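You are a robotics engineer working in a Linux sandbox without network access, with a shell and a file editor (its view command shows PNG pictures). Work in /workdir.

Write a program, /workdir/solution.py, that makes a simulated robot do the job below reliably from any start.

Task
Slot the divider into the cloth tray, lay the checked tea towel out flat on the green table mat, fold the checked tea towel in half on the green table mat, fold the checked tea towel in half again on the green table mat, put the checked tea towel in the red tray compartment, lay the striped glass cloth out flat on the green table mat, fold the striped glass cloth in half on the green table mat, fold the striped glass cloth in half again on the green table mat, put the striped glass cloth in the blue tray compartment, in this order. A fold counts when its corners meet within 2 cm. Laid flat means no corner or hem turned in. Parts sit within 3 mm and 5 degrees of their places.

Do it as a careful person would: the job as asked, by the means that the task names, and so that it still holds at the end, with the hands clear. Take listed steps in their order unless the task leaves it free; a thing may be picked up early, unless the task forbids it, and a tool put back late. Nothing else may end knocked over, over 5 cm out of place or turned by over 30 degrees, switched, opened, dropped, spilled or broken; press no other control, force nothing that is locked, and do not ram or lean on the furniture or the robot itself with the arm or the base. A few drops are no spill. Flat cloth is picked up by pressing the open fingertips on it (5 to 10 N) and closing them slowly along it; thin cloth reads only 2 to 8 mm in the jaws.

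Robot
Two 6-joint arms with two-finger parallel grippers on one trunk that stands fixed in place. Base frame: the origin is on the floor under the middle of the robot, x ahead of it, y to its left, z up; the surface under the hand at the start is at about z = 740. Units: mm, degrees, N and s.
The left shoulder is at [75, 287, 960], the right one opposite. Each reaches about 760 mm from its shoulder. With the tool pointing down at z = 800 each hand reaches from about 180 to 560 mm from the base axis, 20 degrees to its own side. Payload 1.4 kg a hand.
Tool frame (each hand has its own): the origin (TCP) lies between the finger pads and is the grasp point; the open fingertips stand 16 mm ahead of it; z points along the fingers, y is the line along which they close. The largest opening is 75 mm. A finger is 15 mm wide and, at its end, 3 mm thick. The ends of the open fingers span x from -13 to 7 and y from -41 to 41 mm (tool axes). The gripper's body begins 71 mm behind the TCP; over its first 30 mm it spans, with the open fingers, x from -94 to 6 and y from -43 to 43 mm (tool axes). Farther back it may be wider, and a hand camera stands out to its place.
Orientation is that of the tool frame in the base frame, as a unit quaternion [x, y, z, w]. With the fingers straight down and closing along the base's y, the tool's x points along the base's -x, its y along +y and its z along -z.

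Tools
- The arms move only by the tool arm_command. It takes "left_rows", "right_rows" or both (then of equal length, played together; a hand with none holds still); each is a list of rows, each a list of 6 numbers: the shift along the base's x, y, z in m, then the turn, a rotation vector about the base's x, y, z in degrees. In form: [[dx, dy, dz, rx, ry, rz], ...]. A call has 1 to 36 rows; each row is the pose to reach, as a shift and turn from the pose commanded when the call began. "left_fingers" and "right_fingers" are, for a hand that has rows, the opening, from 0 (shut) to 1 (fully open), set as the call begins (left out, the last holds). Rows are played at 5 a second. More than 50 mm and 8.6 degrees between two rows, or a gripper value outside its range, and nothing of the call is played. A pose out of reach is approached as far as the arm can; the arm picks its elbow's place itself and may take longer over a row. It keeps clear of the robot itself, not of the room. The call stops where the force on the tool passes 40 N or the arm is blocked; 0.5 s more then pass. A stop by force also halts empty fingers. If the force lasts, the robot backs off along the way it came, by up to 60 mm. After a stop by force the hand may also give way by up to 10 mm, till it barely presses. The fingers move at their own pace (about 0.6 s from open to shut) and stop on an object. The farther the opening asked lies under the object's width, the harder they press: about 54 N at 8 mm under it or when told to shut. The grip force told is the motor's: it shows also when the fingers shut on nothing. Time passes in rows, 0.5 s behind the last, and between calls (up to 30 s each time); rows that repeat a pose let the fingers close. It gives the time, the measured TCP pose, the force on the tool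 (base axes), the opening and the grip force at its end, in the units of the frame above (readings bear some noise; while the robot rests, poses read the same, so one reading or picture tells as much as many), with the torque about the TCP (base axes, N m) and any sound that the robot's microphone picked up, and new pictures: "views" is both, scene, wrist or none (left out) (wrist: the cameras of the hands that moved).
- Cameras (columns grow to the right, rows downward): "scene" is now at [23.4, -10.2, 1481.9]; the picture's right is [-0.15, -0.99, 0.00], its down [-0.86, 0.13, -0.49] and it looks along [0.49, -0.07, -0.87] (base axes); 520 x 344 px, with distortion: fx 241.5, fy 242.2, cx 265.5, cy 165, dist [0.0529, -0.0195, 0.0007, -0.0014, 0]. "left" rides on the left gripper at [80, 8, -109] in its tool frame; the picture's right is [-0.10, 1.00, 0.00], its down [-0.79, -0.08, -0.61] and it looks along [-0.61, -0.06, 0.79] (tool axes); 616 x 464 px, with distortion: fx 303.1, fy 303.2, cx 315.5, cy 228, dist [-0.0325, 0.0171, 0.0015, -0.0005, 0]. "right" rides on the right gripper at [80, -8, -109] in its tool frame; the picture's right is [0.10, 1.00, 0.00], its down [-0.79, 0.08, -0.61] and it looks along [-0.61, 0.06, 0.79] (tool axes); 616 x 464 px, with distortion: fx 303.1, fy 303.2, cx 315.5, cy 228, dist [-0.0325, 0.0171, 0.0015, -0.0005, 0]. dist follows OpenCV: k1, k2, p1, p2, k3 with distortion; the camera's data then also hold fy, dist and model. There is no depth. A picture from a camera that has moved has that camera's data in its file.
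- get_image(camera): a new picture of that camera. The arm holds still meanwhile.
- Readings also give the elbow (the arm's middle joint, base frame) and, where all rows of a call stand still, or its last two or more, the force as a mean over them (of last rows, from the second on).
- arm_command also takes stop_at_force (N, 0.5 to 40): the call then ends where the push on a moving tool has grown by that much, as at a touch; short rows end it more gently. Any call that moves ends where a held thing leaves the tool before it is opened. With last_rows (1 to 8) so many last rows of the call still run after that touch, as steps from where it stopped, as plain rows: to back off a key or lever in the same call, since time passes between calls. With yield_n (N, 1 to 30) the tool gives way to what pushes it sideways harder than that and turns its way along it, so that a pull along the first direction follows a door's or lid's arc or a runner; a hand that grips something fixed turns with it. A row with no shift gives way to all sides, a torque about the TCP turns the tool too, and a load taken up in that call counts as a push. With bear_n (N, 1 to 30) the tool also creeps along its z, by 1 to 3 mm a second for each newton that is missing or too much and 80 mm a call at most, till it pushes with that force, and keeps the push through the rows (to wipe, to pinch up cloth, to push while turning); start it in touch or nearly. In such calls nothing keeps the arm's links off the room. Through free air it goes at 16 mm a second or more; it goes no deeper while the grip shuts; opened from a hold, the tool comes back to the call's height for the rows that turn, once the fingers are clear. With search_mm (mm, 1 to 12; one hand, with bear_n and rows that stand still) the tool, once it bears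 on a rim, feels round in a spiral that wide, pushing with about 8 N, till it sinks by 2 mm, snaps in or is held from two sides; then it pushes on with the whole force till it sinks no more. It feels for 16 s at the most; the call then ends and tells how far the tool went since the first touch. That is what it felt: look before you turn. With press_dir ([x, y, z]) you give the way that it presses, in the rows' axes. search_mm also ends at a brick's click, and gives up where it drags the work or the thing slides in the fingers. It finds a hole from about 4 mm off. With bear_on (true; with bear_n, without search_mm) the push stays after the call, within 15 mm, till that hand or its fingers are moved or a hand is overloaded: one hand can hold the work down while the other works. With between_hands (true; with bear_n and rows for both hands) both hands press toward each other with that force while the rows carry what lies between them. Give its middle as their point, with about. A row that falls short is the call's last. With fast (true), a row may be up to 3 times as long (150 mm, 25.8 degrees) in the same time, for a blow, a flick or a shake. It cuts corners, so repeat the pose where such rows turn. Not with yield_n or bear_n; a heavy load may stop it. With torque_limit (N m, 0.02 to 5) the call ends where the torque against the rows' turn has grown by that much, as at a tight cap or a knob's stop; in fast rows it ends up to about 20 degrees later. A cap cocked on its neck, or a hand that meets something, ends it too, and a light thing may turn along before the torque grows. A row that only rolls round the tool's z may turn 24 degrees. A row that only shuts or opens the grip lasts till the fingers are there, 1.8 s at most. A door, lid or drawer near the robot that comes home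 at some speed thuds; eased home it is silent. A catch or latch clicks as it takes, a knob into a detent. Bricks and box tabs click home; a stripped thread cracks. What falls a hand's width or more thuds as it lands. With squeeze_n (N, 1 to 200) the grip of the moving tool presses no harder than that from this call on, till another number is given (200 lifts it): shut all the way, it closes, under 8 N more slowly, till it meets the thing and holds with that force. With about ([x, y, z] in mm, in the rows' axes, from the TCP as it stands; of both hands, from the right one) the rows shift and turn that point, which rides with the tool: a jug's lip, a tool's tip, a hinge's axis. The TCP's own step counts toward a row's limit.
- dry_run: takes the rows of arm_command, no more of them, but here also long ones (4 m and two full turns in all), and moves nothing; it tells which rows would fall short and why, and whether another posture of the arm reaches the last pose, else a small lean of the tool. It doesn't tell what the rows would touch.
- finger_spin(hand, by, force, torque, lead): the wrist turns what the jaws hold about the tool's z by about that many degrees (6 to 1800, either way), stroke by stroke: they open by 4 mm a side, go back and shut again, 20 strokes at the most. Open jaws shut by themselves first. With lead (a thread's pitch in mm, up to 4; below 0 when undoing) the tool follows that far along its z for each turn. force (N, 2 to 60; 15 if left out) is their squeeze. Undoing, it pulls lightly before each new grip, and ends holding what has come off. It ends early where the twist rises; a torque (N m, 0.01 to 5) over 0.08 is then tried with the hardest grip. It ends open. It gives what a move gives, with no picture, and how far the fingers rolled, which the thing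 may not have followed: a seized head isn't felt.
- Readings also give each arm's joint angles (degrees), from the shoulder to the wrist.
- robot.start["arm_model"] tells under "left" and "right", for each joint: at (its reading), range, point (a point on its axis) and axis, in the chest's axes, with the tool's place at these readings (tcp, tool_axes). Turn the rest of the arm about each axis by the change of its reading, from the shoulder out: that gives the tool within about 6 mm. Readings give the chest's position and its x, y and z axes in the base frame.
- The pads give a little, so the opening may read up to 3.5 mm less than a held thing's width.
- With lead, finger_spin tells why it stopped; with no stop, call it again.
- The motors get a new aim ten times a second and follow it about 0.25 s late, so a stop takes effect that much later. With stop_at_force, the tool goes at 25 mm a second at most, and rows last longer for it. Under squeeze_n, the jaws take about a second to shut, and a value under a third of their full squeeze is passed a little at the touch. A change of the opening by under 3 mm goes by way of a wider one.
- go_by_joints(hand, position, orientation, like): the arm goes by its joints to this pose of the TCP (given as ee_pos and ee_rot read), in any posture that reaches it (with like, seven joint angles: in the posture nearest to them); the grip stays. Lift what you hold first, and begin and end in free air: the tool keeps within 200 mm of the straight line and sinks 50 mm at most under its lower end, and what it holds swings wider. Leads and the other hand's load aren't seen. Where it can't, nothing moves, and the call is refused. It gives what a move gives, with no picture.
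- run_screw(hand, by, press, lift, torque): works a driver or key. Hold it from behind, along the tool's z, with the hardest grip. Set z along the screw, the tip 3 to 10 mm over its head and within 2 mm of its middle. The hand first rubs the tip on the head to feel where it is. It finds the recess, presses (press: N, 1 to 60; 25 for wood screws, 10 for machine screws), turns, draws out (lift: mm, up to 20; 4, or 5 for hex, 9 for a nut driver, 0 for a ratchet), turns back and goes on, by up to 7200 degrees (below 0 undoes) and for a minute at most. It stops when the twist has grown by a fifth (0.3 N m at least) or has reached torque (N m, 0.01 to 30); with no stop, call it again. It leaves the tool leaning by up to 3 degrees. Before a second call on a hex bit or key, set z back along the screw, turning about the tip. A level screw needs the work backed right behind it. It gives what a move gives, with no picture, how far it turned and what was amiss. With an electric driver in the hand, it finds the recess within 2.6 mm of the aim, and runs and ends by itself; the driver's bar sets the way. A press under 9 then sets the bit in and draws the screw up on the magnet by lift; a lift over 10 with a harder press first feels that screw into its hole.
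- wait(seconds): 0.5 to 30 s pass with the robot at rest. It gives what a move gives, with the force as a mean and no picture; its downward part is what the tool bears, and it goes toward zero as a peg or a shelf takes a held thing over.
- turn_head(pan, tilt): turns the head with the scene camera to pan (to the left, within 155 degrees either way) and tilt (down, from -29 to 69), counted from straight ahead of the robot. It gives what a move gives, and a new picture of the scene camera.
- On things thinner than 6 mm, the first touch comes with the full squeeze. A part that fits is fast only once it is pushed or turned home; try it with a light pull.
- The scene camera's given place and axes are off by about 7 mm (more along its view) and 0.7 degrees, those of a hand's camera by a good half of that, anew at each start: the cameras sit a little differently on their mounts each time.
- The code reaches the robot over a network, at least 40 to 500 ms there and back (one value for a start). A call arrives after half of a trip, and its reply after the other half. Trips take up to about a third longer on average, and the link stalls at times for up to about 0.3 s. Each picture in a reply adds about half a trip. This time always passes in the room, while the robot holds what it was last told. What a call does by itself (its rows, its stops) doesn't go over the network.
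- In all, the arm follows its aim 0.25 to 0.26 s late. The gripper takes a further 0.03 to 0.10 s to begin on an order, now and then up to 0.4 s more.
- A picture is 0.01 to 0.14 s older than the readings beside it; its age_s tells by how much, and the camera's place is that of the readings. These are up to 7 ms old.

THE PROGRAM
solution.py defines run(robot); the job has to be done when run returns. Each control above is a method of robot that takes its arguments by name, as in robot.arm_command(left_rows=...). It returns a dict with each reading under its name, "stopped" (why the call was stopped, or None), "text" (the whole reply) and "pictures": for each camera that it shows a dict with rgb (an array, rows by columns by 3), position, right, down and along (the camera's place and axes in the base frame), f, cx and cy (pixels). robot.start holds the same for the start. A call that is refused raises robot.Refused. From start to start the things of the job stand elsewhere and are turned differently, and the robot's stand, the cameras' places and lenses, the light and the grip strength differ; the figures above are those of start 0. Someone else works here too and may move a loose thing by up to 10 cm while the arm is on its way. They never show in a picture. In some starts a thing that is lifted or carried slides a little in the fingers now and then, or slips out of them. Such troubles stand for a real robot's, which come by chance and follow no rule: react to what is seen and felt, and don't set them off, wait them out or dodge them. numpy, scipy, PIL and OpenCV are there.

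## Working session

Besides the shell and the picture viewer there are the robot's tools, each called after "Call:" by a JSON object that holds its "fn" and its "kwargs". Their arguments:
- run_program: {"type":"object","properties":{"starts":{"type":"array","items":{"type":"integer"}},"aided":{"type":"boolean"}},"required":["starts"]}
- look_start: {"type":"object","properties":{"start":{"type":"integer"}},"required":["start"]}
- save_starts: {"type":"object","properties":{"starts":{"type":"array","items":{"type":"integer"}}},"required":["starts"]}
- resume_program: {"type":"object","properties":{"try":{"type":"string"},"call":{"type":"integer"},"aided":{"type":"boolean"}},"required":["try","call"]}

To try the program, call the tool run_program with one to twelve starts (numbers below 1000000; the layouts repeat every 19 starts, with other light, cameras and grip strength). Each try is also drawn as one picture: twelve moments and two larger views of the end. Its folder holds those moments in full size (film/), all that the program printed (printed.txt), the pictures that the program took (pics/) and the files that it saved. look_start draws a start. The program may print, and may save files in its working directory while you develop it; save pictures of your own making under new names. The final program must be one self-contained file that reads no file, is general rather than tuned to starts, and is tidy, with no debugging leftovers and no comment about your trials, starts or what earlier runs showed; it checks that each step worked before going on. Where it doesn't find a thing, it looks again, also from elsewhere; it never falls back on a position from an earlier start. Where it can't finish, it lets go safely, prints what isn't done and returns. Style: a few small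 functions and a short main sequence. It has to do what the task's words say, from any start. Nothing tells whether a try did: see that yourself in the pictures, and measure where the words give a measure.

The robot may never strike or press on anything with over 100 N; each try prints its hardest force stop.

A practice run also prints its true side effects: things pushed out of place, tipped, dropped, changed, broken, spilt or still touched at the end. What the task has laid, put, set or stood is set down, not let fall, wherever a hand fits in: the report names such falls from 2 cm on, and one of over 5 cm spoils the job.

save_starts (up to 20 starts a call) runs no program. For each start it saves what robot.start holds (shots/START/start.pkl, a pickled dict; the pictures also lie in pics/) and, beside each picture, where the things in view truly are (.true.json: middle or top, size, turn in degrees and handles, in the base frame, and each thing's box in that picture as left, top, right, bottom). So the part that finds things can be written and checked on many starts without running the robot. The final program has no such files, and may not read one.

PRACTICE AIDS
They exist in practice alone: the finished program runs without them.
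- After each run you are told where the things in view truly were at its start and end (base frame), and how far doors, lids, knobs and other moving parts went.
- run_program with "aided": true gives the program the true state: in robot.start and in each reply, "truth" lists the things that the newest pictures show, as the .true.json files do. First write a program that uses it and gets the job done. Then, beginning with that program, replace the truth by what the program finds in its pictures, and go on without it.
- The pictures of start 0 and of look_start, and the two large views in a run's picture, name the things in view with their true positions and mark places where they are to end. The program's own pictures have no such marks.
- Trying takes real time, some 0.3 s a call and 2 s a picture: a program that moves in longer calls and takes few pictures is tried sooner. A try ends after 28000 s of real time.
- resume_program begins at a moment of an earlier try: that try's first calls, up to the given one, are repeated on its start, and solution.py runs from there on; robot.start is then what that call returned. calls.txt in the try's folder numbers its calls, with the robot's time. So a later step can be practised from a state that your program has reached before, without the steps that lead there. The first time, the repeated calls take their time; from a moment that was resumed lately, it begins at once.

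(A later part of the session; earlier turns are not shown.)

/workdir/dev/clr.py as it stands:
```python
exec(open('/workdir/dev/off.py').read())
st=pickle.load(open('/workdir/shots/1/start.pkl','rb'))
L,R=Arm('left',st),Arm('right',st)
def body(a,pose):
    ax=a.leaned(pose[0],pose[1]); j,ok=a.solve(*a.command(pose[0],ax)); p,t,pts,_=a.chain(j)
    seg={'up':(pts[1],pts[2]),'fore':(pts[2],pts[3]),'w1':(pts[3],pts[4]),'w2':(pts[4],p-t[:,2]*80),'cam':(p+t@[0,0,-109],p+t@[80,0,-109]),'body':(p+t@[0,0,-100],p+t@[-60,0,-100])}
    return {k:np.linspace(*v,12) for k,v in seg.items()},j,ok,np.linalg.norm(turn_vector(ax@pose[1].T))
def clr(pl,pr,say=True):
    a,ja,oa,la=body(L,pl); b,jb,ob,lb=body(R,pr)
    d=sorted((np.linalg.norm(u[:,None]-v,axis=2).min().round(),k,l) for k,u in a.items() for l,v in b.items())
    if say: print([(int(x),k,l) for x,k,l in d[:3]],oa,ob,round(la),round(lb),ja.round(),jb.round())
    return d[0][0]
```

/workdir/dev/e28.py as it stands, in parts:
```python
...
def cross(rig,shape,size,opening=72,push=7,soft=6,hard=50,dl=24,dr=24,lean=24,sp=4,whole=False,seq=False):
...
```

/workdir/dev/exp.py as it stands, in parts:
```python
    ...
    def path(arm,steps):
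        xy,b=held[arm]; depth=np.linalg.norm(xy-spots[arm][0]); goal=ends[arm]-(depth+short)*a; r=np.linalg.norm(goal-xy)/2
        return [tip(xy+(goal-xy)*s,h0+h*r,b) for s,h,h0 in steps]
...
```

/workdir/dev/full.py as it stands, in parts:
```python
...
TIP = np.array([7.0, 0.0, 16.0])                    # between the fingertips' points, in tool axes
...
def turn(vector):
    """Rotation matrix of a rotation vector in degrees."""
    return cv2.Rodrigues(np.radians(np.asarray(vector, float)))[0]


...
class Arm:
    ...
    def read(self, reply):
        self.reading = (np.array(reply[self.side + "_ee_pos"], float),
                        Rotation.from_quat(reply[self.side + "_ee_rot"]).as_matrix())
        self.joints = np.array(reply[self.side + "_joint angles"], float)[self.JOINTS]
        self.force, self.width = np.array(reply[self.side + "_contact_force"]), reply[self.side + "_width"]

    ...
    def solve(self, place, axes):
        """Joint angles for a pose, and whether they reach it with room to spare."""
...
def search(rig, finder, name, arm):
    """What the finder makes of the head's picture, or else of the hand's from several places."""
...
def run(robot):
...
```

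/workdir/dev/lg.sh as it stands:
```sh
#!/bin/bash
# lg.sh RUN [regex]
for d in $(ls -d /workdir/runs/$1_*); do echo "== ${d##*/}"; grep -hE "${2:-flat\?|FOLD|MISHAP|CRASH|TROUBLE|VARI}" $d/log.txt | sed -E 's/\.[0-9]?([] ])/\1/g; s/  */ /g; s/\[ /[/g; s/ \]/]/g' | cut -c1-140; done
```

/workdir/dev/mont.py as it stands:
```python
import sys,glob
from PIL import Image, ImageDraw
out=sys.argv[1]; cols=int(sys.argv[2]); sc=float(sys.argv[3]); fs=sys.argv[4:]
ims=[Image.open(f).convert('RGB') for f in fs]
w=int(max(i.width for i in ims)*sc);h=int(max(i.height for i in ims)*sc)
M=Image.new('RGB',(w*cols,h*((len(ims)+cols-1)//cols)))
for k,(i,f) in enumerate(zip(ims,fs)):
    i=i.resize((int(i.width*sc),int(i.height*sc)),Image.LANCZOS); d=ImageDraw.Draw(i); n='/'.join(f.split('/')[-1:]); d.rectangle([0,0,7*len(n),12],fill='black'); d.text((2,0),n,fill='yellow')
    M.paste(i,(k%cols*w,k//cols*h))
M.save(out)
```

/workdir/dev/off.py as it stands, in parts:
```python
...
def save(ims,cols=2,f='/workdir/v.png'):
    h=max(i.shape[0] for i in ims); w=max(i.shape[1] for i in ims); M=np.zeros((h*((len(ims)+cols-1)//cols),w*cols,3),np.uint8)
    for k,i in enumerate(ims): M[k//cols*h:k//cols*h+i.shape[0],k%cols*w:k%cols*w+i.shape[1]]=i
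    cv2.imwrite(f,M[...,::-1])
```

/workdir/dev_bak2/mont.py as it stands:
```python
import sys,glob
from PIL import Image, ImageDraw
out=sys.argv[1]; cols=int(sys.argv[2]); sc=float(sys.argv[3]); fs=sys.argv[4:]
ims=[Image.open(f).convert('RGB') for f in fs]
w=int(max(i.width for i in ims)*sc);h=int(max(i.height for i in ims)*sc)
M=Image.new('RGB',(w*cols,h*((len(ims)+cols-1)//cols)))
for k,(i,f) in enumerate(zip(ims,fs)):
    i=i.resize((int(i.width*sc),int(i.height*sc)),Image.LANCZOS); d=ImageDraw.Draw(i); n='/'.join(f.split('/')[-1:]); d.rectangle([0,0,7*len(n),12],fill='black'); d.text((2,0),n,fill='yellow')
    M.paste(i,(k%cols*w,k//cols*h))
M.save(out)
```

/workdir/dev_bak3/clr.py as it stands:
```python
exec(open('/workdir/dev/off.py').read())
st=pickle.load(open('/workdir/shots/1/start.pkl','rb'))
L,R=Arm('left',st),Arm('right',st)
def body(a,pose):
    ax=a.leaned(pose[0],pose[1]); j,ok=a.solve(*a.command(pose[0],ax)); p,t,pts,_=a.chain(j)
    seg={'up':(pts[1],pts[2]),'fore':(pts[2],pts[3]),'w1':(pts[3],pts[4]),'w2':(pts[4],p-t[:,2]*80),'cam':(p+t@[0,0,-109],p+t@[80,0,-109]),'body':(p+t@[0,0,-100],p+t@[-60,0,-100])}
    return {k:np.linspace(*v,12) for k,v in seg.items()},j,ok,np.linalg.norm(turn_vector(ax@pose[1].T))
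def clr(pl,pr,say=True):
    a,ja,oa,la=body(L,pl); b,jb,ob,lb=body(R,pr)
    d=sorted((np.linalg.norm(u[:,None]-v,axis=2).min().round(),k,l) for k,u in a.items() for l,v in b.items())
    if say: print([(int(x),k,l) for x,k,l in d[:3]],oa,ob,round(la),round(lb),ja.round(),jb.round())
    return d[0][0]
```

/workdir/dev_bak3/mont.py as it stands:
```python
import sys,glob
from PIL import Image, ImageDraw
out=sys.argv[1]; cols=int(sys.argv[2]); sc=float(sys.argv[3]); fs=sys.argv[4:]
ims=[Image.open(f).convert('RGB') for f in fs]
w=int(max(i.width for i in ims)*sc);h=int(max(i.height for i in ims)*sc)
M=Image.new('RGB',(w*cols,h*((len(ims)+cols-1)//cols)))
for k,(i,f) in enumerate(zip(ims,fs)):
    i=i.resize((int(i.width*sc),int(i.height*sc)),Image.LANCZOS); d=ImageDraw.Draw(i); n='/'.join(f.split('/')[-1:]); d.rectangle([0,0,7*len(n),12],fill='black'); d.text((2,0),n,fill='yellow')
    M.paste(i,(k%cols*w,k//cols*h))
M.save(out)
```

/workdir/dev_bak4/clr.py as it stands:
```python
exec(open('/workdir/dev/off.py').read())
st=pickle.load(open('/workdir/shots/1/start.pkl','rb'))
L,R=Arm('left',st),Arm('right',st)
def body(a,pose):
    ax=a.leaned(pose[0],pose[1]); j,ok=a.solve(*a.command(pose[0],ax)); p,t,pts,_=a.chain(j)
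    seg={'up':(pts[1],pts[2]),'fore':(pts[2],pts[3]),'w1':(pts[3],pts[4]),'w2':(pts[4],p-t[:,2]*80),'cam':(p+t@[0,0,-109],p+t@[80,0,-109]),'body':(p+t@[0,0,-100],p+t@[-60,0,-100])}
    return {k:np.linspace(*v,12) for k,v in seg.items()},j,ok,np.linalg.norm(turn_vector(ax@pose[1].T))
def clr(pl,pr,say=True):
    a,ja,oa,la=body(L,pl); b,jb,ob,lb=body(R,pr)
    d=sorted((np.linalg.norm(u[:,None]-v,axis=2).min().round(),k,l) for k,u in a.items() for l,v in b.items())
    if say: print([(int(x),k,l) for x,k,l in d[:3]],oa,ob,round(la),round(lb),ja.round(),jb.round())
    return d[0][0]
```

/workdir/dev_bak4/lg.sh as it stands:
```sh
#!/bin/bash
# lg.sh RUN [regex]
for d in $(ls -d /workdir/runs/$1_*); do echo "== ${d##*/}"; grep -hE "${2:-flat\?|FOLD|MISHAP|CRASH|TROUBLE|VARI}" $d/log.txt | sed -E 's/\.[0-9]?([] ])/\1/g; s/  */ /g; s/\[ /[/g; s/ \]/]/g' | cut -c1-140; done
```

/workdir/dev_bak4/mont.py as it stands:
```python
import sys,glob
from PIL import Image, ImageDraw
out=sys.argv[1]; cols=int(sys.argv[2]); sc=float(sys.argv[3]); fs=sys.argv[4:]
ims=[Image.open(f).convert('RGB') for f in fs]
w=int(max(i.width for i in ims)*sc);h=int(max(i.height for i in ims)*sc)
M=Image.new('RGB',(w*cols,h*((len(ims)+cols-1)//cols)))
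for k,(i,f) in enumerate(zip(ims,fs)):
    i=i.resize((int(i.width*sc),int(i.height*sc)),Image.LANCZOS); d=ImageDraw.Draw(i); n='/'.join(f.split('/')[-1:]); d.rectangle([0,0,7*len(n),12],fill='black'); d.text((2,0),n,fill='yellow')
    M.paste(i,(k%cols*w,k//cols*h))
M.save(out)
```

```bash
cd /workdir; cat > dev/stack.py <<'E'
import sys,glob,re,os
from PIL import Image
# stack.py dir  regex:cols:scale ...
import subprocess
ims=[]
for spec in sys.argv[2:]:
    pat,cols,sc=spec.rsplit(':',2); fs=[f for f in sorted(glob.glob(f'/workdir/runs/{sys.argv[1]}*/x_*.png')) if re.search(pat,os.path.basename(f))]
    if fs: subprocess.run(['python3','/workdir/dev/mont.py','/tmp/m.png',str(min(int(cols),len(fs))),sc]+fs); ims.append(Image.open('/tmp/m.png').copy())
M=Image.new('RGB',(max(i.width for i in ims),sum(i.height for i in ims))); y=0
for i in ims: M.paste(i,(0,y)); y+=i.height
M.save('/workdir/v.png'); print(M.size)
E
dev/lg.sh 061 'FOLD|MISH|CRASH|MARK|stopped'; grep EDGE runs/061*/log.txt; python3 dev/stack.py 061 'edge:1:1' 'half|quarter|corner:6:1' 'landed:1:0.6'
```

```text
== 061_start137
[136 255s] FOLD half area 1.07 [1 3 3 3] out [14 5] [206 300 208 298] [478 -62] 0.89
[137 257s] MARK halfred call 137 real 122
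[161 289s] FOLD half area 1.03 [5 5 9 9] out [6 9] [212 302 199 291] [469 -54] 6.95
[187 327s] FOLD half area 1.04 [7 7 10 10] out [6 15] [222 281 197 294] [459 -49] 11.35
[215 368s] FOLD half area 1.04 [8 8 5 4] out [6 15] [221 284 203 295] [448 -60] 8.29
[244 413s] FOLD quarter area 1.25 [4 5 -1 -3] out [17 22] [199 172 207 168] [551 -51] 17.21
[155 277s] EDGE 0 left 52:0.5/-0.5@34 44:0.4/-0.2@35 36:0.2/-0.6@35 28:0.2/-0.5@34 19:0.3/-0.7@33 13:0.2/-1.2@33 2:0.1/-0.1@31 1.8
[155 277s] EDGE 0 right 52:1.0/-0.2@34 44:0.7/-0.1@36 36:0.9/-0.0@36 27:1.0/0.1@35 20:0.8/-0.3@35 12:0.9/-0.5@36 4:1.1/0.5@34 4.1
[181 316s] EDGE 1 left 42:-0.9/-2.6@24 34:-0.9/-2.2@22 27:-1.0/-1.8@16 18:-0.9/-1.8@12 9:-1.1/-1.8@12 2:-1.3/-1.5@12 1.8
[181 316s] EDGE 1 right 42:0.9/-0.6@23 33:0.6/-0.3@21 26:0.7/-0.5@21 18:0.9/-0.8@22 10:0.3/-0.9@19 4:0.5/-0.0@18 3.9
[209 357s] EDGE 2 left 64:0.2/-0.8@48 56:0.1/-0.8@50 48:0.2/-0.9@52 39:0.5/-0.5@51 30:0.5/-0.7@51 24:0.3/-0.9@52 15:0.2/-0.9@50 9:-0.0/-0.7@48 7.2
[209 357s] EDGE 2 right 64:1.0/0.3@47 56:1.0/0.4@49 48:1.1/0.7@48 39:1.0/0.3@50 32:0.9/0.1@49 24:0.8/-0.2@50 15:0.9/-0.3@50 4:0.7/0.4@46 3.9
[236 397s] EDGE f left 52:0.3/-1.2@37 44:0.4/-1.0@37 35:0.3/-1.0@39 28:0.5/-0.8@38 20:0.5/-0.8@38 11:0.6/-0.8@36 3:0.2/-0.2@33 2.9
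[236 397s] EDGE f right 52:0.8/-0.5@35 44:0.9/0.2@37 36:1.0/0.0@37 30:0.7/-0.6@38 20:1.1/-0.3@38 12:1.1/-0.3@36 4:1.0/0.6@31 3.2
(1600, 1300)
```

View /workdir/v.png

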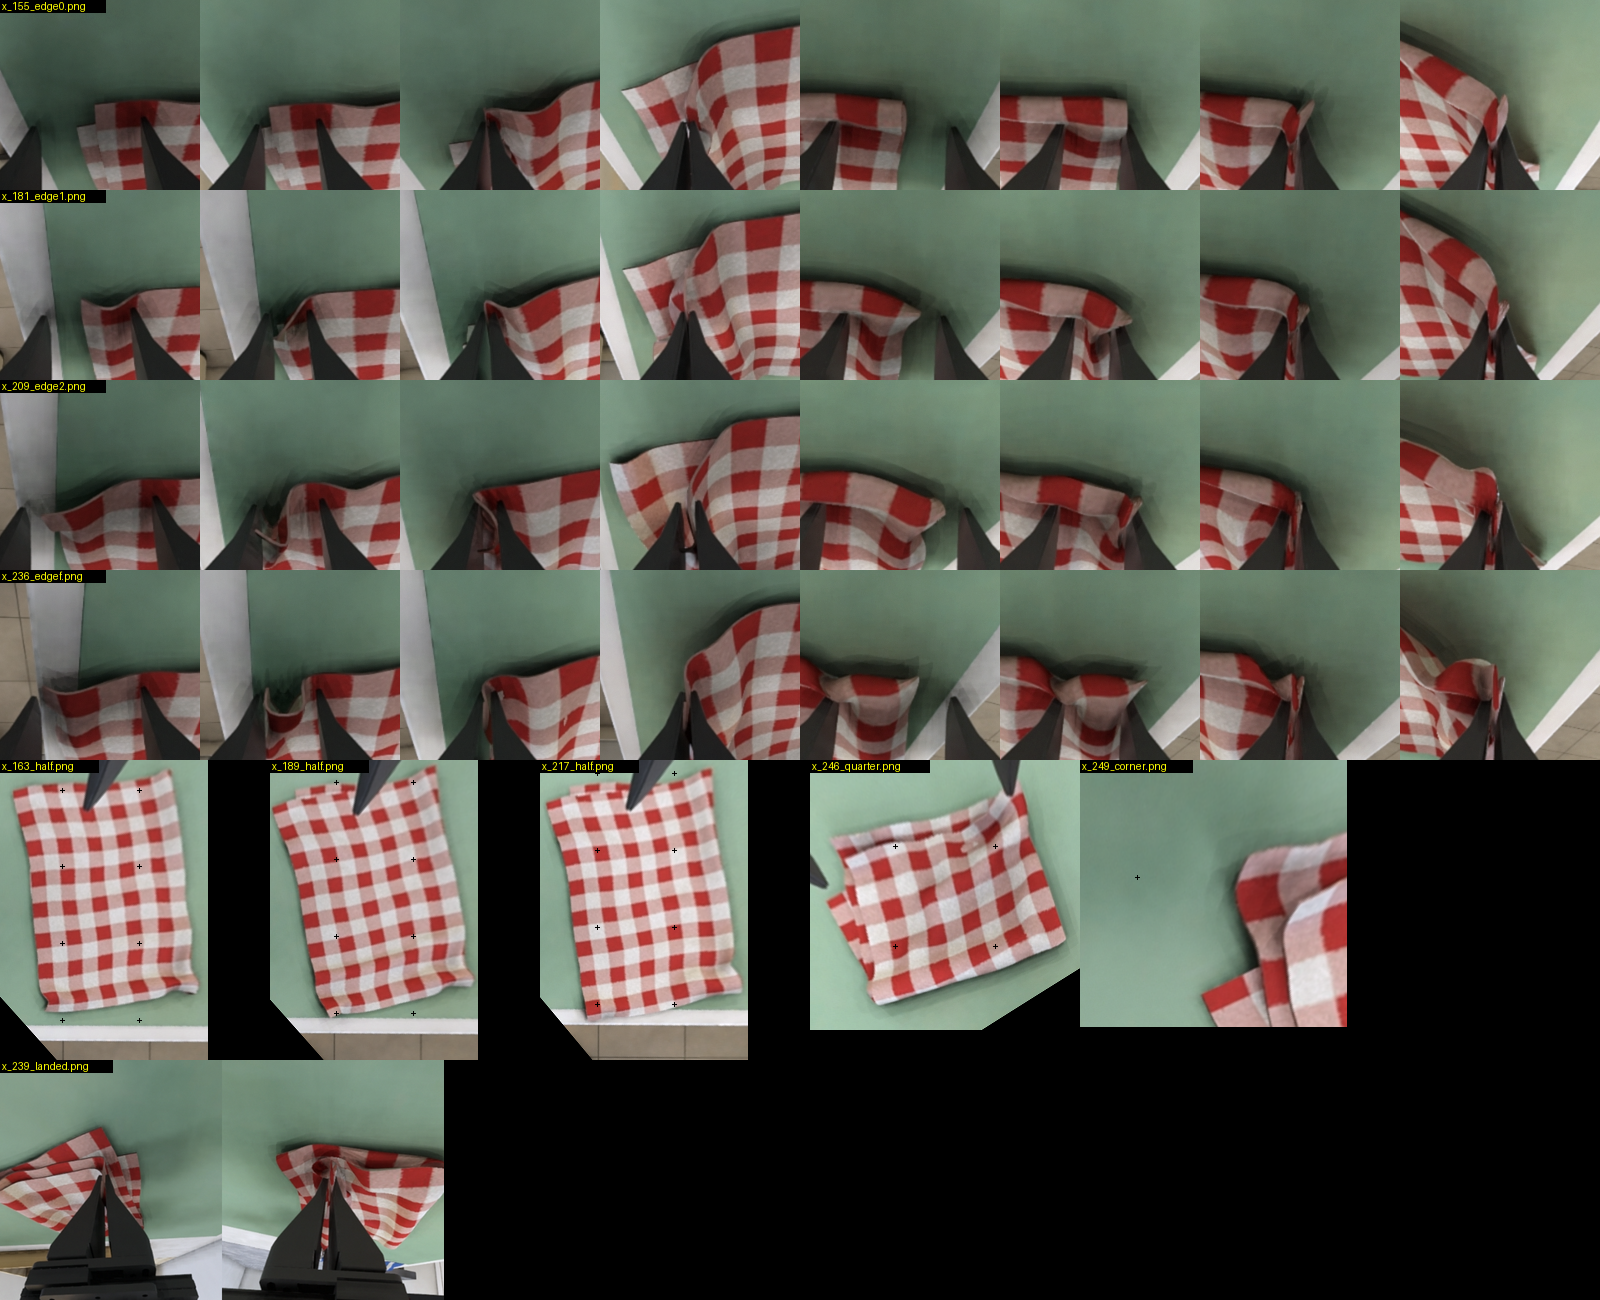

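```bash
cd /workdir; cat dev/off.py; cat > dev/t2.py <<'E'
exec(open('/workdir/dev/clr.py').read())
print(L.limits.T,R.limits.T); print(L.points.round(),L.tcp.round(),L.axes.round(2))
def sidegrip(arm,phi,elev=35,yaw=0,cam=1):
    # fingers towards the cloth's middle; phi: flip angle about y
    z=np.array([0,-arm.sign,0.]); x=np.array([-cam,0,0.]); ax=np.c_[x,np.cross(z,x),z]
    c=np.cos(np.radians(phi))
    ax=turn([arm.sign*elev*c,0,0])@turn([0,0,-arm.sign*yaw])@ax
    return turn([0,phi,0])@ax
for cam in (1,-1):
  for arm,y in ((L,25),(R,-140)):
    for yaw in (0,15):
        print(arm.side,'cam',cam,'yaw',yaw)
        for phi in range(0,181,30):
            p=np.array([395-138*np.cos(np.radians(phi)),y,745+125*np.sin(np.radians(phi))]); ax=sidegrip(arm,phi,35,yaw,cam)
            j,ok=arm.solve(p-ax@TIP,ax); print('  ',phi,ok,j.round(),ax[:,2].round(2),ax[:,0].round(2))
E
python3 dev/t2.py
```

```text
import sys,pickle,glob,os; sys.path.insert(0,'/workdir/dev')
os.system('python3 /workdir/dev/build.py lib')
from full import *
def loadview(f):
    d=pickle.load(open(f,'rb')); v=View.__new__(View); v.__dict__.update(d); return v
def draw(plan,border=None,pts=(),sc=2,lines=()):
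    im=np.ascontiguousarray(cv2.resize(plan.rgb,None,fx=sc,fy=sc,interpolation=cv2.INTER_CUBIC))
    P=lambda p:tuple(np.round(((np.array(p)[:2]-plan.origin)/plan.step+.5)*sc-.5).astype(int)[::-1].tolist())
    if border is not None:
        for p in border[::2]: cv2.circle(im,P(p),0,(255,255,0))
    for p in pts: cv2.drawMarker(im,P(p),(0,0,0),0,9)
    for q in lines: cv2.polylines(im,[np.array([P(p) for p in q])],True,(0,255,255))
    return np.ascontiguousarray(im[::-1,::-1])
def save(ims,cols=2,f='/workdir/v.png'):
    h=max(i.shape[0] for i in ims); w=max(i.shape[1] for i in ims); M=np.zeros((h*((len(ims)+cols-1)//cols),w*cols,3),np.uint8)
    for k,i in enumerate(ims): M[k//cols*h:k//cols*h+i.shape[0],k%cols*w:k%cols*w+i.shape[1]]=i
    cv2.imwrite(f,M[...,::-1])
[[-148.  -88.    2.  -88.    2. -118.]
 [ 173.  118.  175.   88.  178.  118.]] [[-148.  -88.    2.  -88.    2. -118.]
 [ 173.  118.  175.   88.  178.  118.]]
[[  60.  300.  919.]
 [  76.  289.  960.]
 [ 158.  232. 1204.]
 [ 366.   89. 1198.]
 [ 398.   67. 1124.]
 [ 365.   89. 1089.]] [320.  91. 958.] [[ 0.   0.  -1. ]
 [ 0.6  0.8  0. ]
 [ 0.6  0.8  0. ]
 [ 0.6  0.8  0. ]
 [ 0.8 -0.6 -0. ]
 [ 0.  -0.   1. ]]
left cam 1 yaw 0
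   0 True [ 27.  41. 143. -36.  43.  41.] [ 0.  -0.8 -0.6] [-1.  0.  0.]
   30 True [ 21.  42. 124.   5.  26.  45.] [-0.2 -0.9 -0.4] [-0.9  0.   0.5]
   60 True [ 17.  50. 115.   6.   9.  70.] [-0.3 -0.9 -0.1] [-0.5  0.   0.9]
   90 False [ 15.  70. 120. -85.  12. 115.] [ 0. -1.  0.] [-0.  0.  1.]
   120 False [ 15.  65. 123. -80.  31. 115.] [ 0.3 -0.9 -0.1] [0.5 0.  0.9]
   150 False [ 15.  55. 119. -42.  40. 115.] [ 0.2 -0.9 -0.4] [0.9 0.  0.5]
   180 False [  17.   55.   97.    5.   38. -115.] [ 0.  -0.8 -0.6] [1. 0. 0.]
left cam 1 yaw 15
   0 True [ 26.  46. 124.  -2.  34.  24.] [-0.3 -0.8 -0.6] [-1.   0.2  0.1]
   30 True [22. 58. 99. 47. 19. 14.] [-0.5 -0.8 -0.3] [-0.8  0.2  0.6]
   60 False [ 18. 104.  15.  85.   5. -32.] [-0.4 -0.9  0.1] [-0.4  0.2  0.9]
   90 False [ 15. 112. 100. -85.   5. 115.] [-0.  -1.   0.3] [-0.   0.3  1. ]
   120 False [ 14.  94. 105. -85.  19. 115.] [ 0.4 -0.9  0.1] [0.4 0.2 0.9]
   150 False [ 18.  69. 120. -76.  50. 115.] [ 0.5 -0.8 -0.3] [0.8 0.2 0.6]
   180 False [  21.   54.  112.  -30.   50. -115.] [ 0.3 -0.8 -0.6] [1.  0.2 0.1]
right cam 1 yaw 0
   0 True [  2.  38. 142.  -3.  35.   4.] [ 0.   0.8 -0.6] [-1.  0.  0.]
   30 True [  0.  46. 116.  47.  30.   1.] [-0.2  0.9 -0.4] [-0.9  0.   0.5]
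   60 False [-2. 64. 94. 85. 20. -3.] [-0.3  0.9 -0.1] [-0.5  0.   0.9]
   90 False [-4. 74. 86. 85.  5.  5.] [0. 1. 0.] [-0.  0.  1.]
   120 False [ -3.  56. 130. -59.  15. 115.] [ 0.3  0.9 -0.1] [0.5 0.  0.9]
   150 False [ -1.  49. 121. -18.  30. 115.] [ 0.2  0.9 -0.4] [0.9 0.  0.5]
   180 False [   3.   52.   99.   25.   35. -115.] [ 0.   0.8 -0.6] [1. 0. 0.]
right cam 1 yaw 15
   0 True [  5.  47. 122.  29.  36. -12.] [-0.3  0.8 -0.6] [-1.  -0.2  0.1]
   30 True [  3.  63.  95.  77.  31. -20.] [-0.5  0.8 -0.3] [-0.8 -0.2  0.6]
   60 False [  1. 103.  12.  85.  21. -36.] [-0.4  0.9  0.1] [-0.4 -0.2  0.9]
   90 False [ -2.  86. 114. -85.   5. 115.] [-0.   1.   0.3] [-0.  -0.3  1. ]
   120 False [ -3. 101. 117. -85.   5. 115.] [0.4 0.9 0.1] [ 0.4 -0.2  0.9]
   150 False [  1.  64. 127. -70.  34. 115.] [ 0.5  0.8 -0.3] [ 0.8 -0.2  0.6]
   180 False [   5.   50.  118.  -18.   40. -115.] [ 0.3  0.8 -0.6] [ 1.  -0.2  0.1]
left cam -1 yaw 0
   0 False [  41.   45.  164.  -71.   52. -115.] [ 0.  -0.8 -0.6] [1. 0. 0.]
   30 False [  28.   20.  149.  -12.   28. -115.] [-0.2 -0.9 -0.4] [ 0.9  0.  -0.5]
   60 True [ 19.  25. 134.  -4.  10. -93.] [-0.3 -0.9 -0.1] [ 0.5  0.  -0.9]
   90 True [ 15.  41. 134. -85.  15.   0.] [ 0. -1.  0.] [ 0.  0. -1.]
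   120 True [ 15.  41. 121. -55.  31.  14.] [ 0.3 -0.9 -0.1] [-0.5  0.  -0.9]
   150 True [ 15.  50.  94. -11.  39.  20.] [ 0.2 -0.9 -0.4] [-0.9  0.  -0.5]
   180 True [13. 79. 45. 37. 37. 23.] [ 0.  -0.8 -0.6] [-1.  0. -0.]
left cam -1 yaw 15
   0 False [  32.   35.  153.  -28.   36. -115.] [-0.3 -0.8 -0.6] [ 1.  -0.2 -0.1]
   30 False [  24.   32.  128.   37.   18. -115.] [-0.5 -0.8 -0.3] [ 0.8 -0.2 -0.6]
   60 False [  17.   59.   94.   85.    5. -115.] [-0.4 -0.9  0.1] [ 0.4 -0.2 -0.9]
   90 False [ 14.  59. 141. -85.  21.  45.] [-0.  -1.   0.3] [ 0.  -0.3 -1. ]
   120 False [ 15.  53. 127. -85.  38.  34.] [ 0.4 -0.9  0.1] [-0.4 -0.2 -0.9]
   150 True [ 15.  49. 112. -47.  47.  35.] [ 0.5 -0.8 -0.3] [-0.8 -0.2 -0.6]
   180 True [14. 63. 82. -4. 45. 38.] [ 0.3 -0.8 -0.6] [-1.  -0.2 -0.1]
right cam -1 yaw 0
   0 False [   7.   34.  171.  -36.   36. -115.] [ 0.   0.8 -0.6] [1. 0. 0.]
   30 False [   3.   18.  142.   45.   29. -115.] [-0.2  0.9 -0.4] [ 0.9  0.  -0.5]
   60 False [  -2.   39.  112.   85.   18. -115.] [-0.3  0.9 -0.1] [ 0.5  0.  -0.9]
   90 False [  -4.   50.   97.   85.    5. -115.] [0. 1. 0.] [ 0.  0. -1.]
   120 True [ -2.  36. 123. -35.  16.  -4.] [ 0.3  0.9 -0.1] [-0.5  0.  -0.9]
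   150 True [ 0. 49. 94.  7. 30.  1.] [ 0.2  0.9 -0.4] [-0.9  0.  -0.5]
   180 True [ 1. 82. 39. 57. 35.  2.] [ 0.   0.8 -0.6] [-1.  0. -0.]
right cam -1 yaw 15
   0 False [   6.   26.  154.   17.   36. -115.] [-0.3  0.8 -0.6] [ 1.   0.2 -0.1]
   30 False [   2.   34.  123.   79.   31. -115.] [-0.5  0.8 -0.3] [ 0.8  0.2 -0.6]
   60 False [  -4.   78.   80.   85.   11. -115.] [-0.4  0.9  0.1] [ 0.4  0.2 -0.9]
   90 False [  -6.   87.   59.   85.    5. -115.] [-0.   1.   0.3] [ 0.   0.3 -1. ]
   120 False [ -3.  53. 130. -85.  20.  41.] [0.4 0.9 0.1] [-0.4  0.2 -0.9]
   150 True [ -0.  46. 115. -39.  33.  23.] [ 0.5  0.8 -0.3] [-0.8  0.2 -0.6]
   180 True [ 1. 62. 83. 10. 38. 21.] [ 0.3  0.8 -0.6] [-1.   0.2 -0.1]
```

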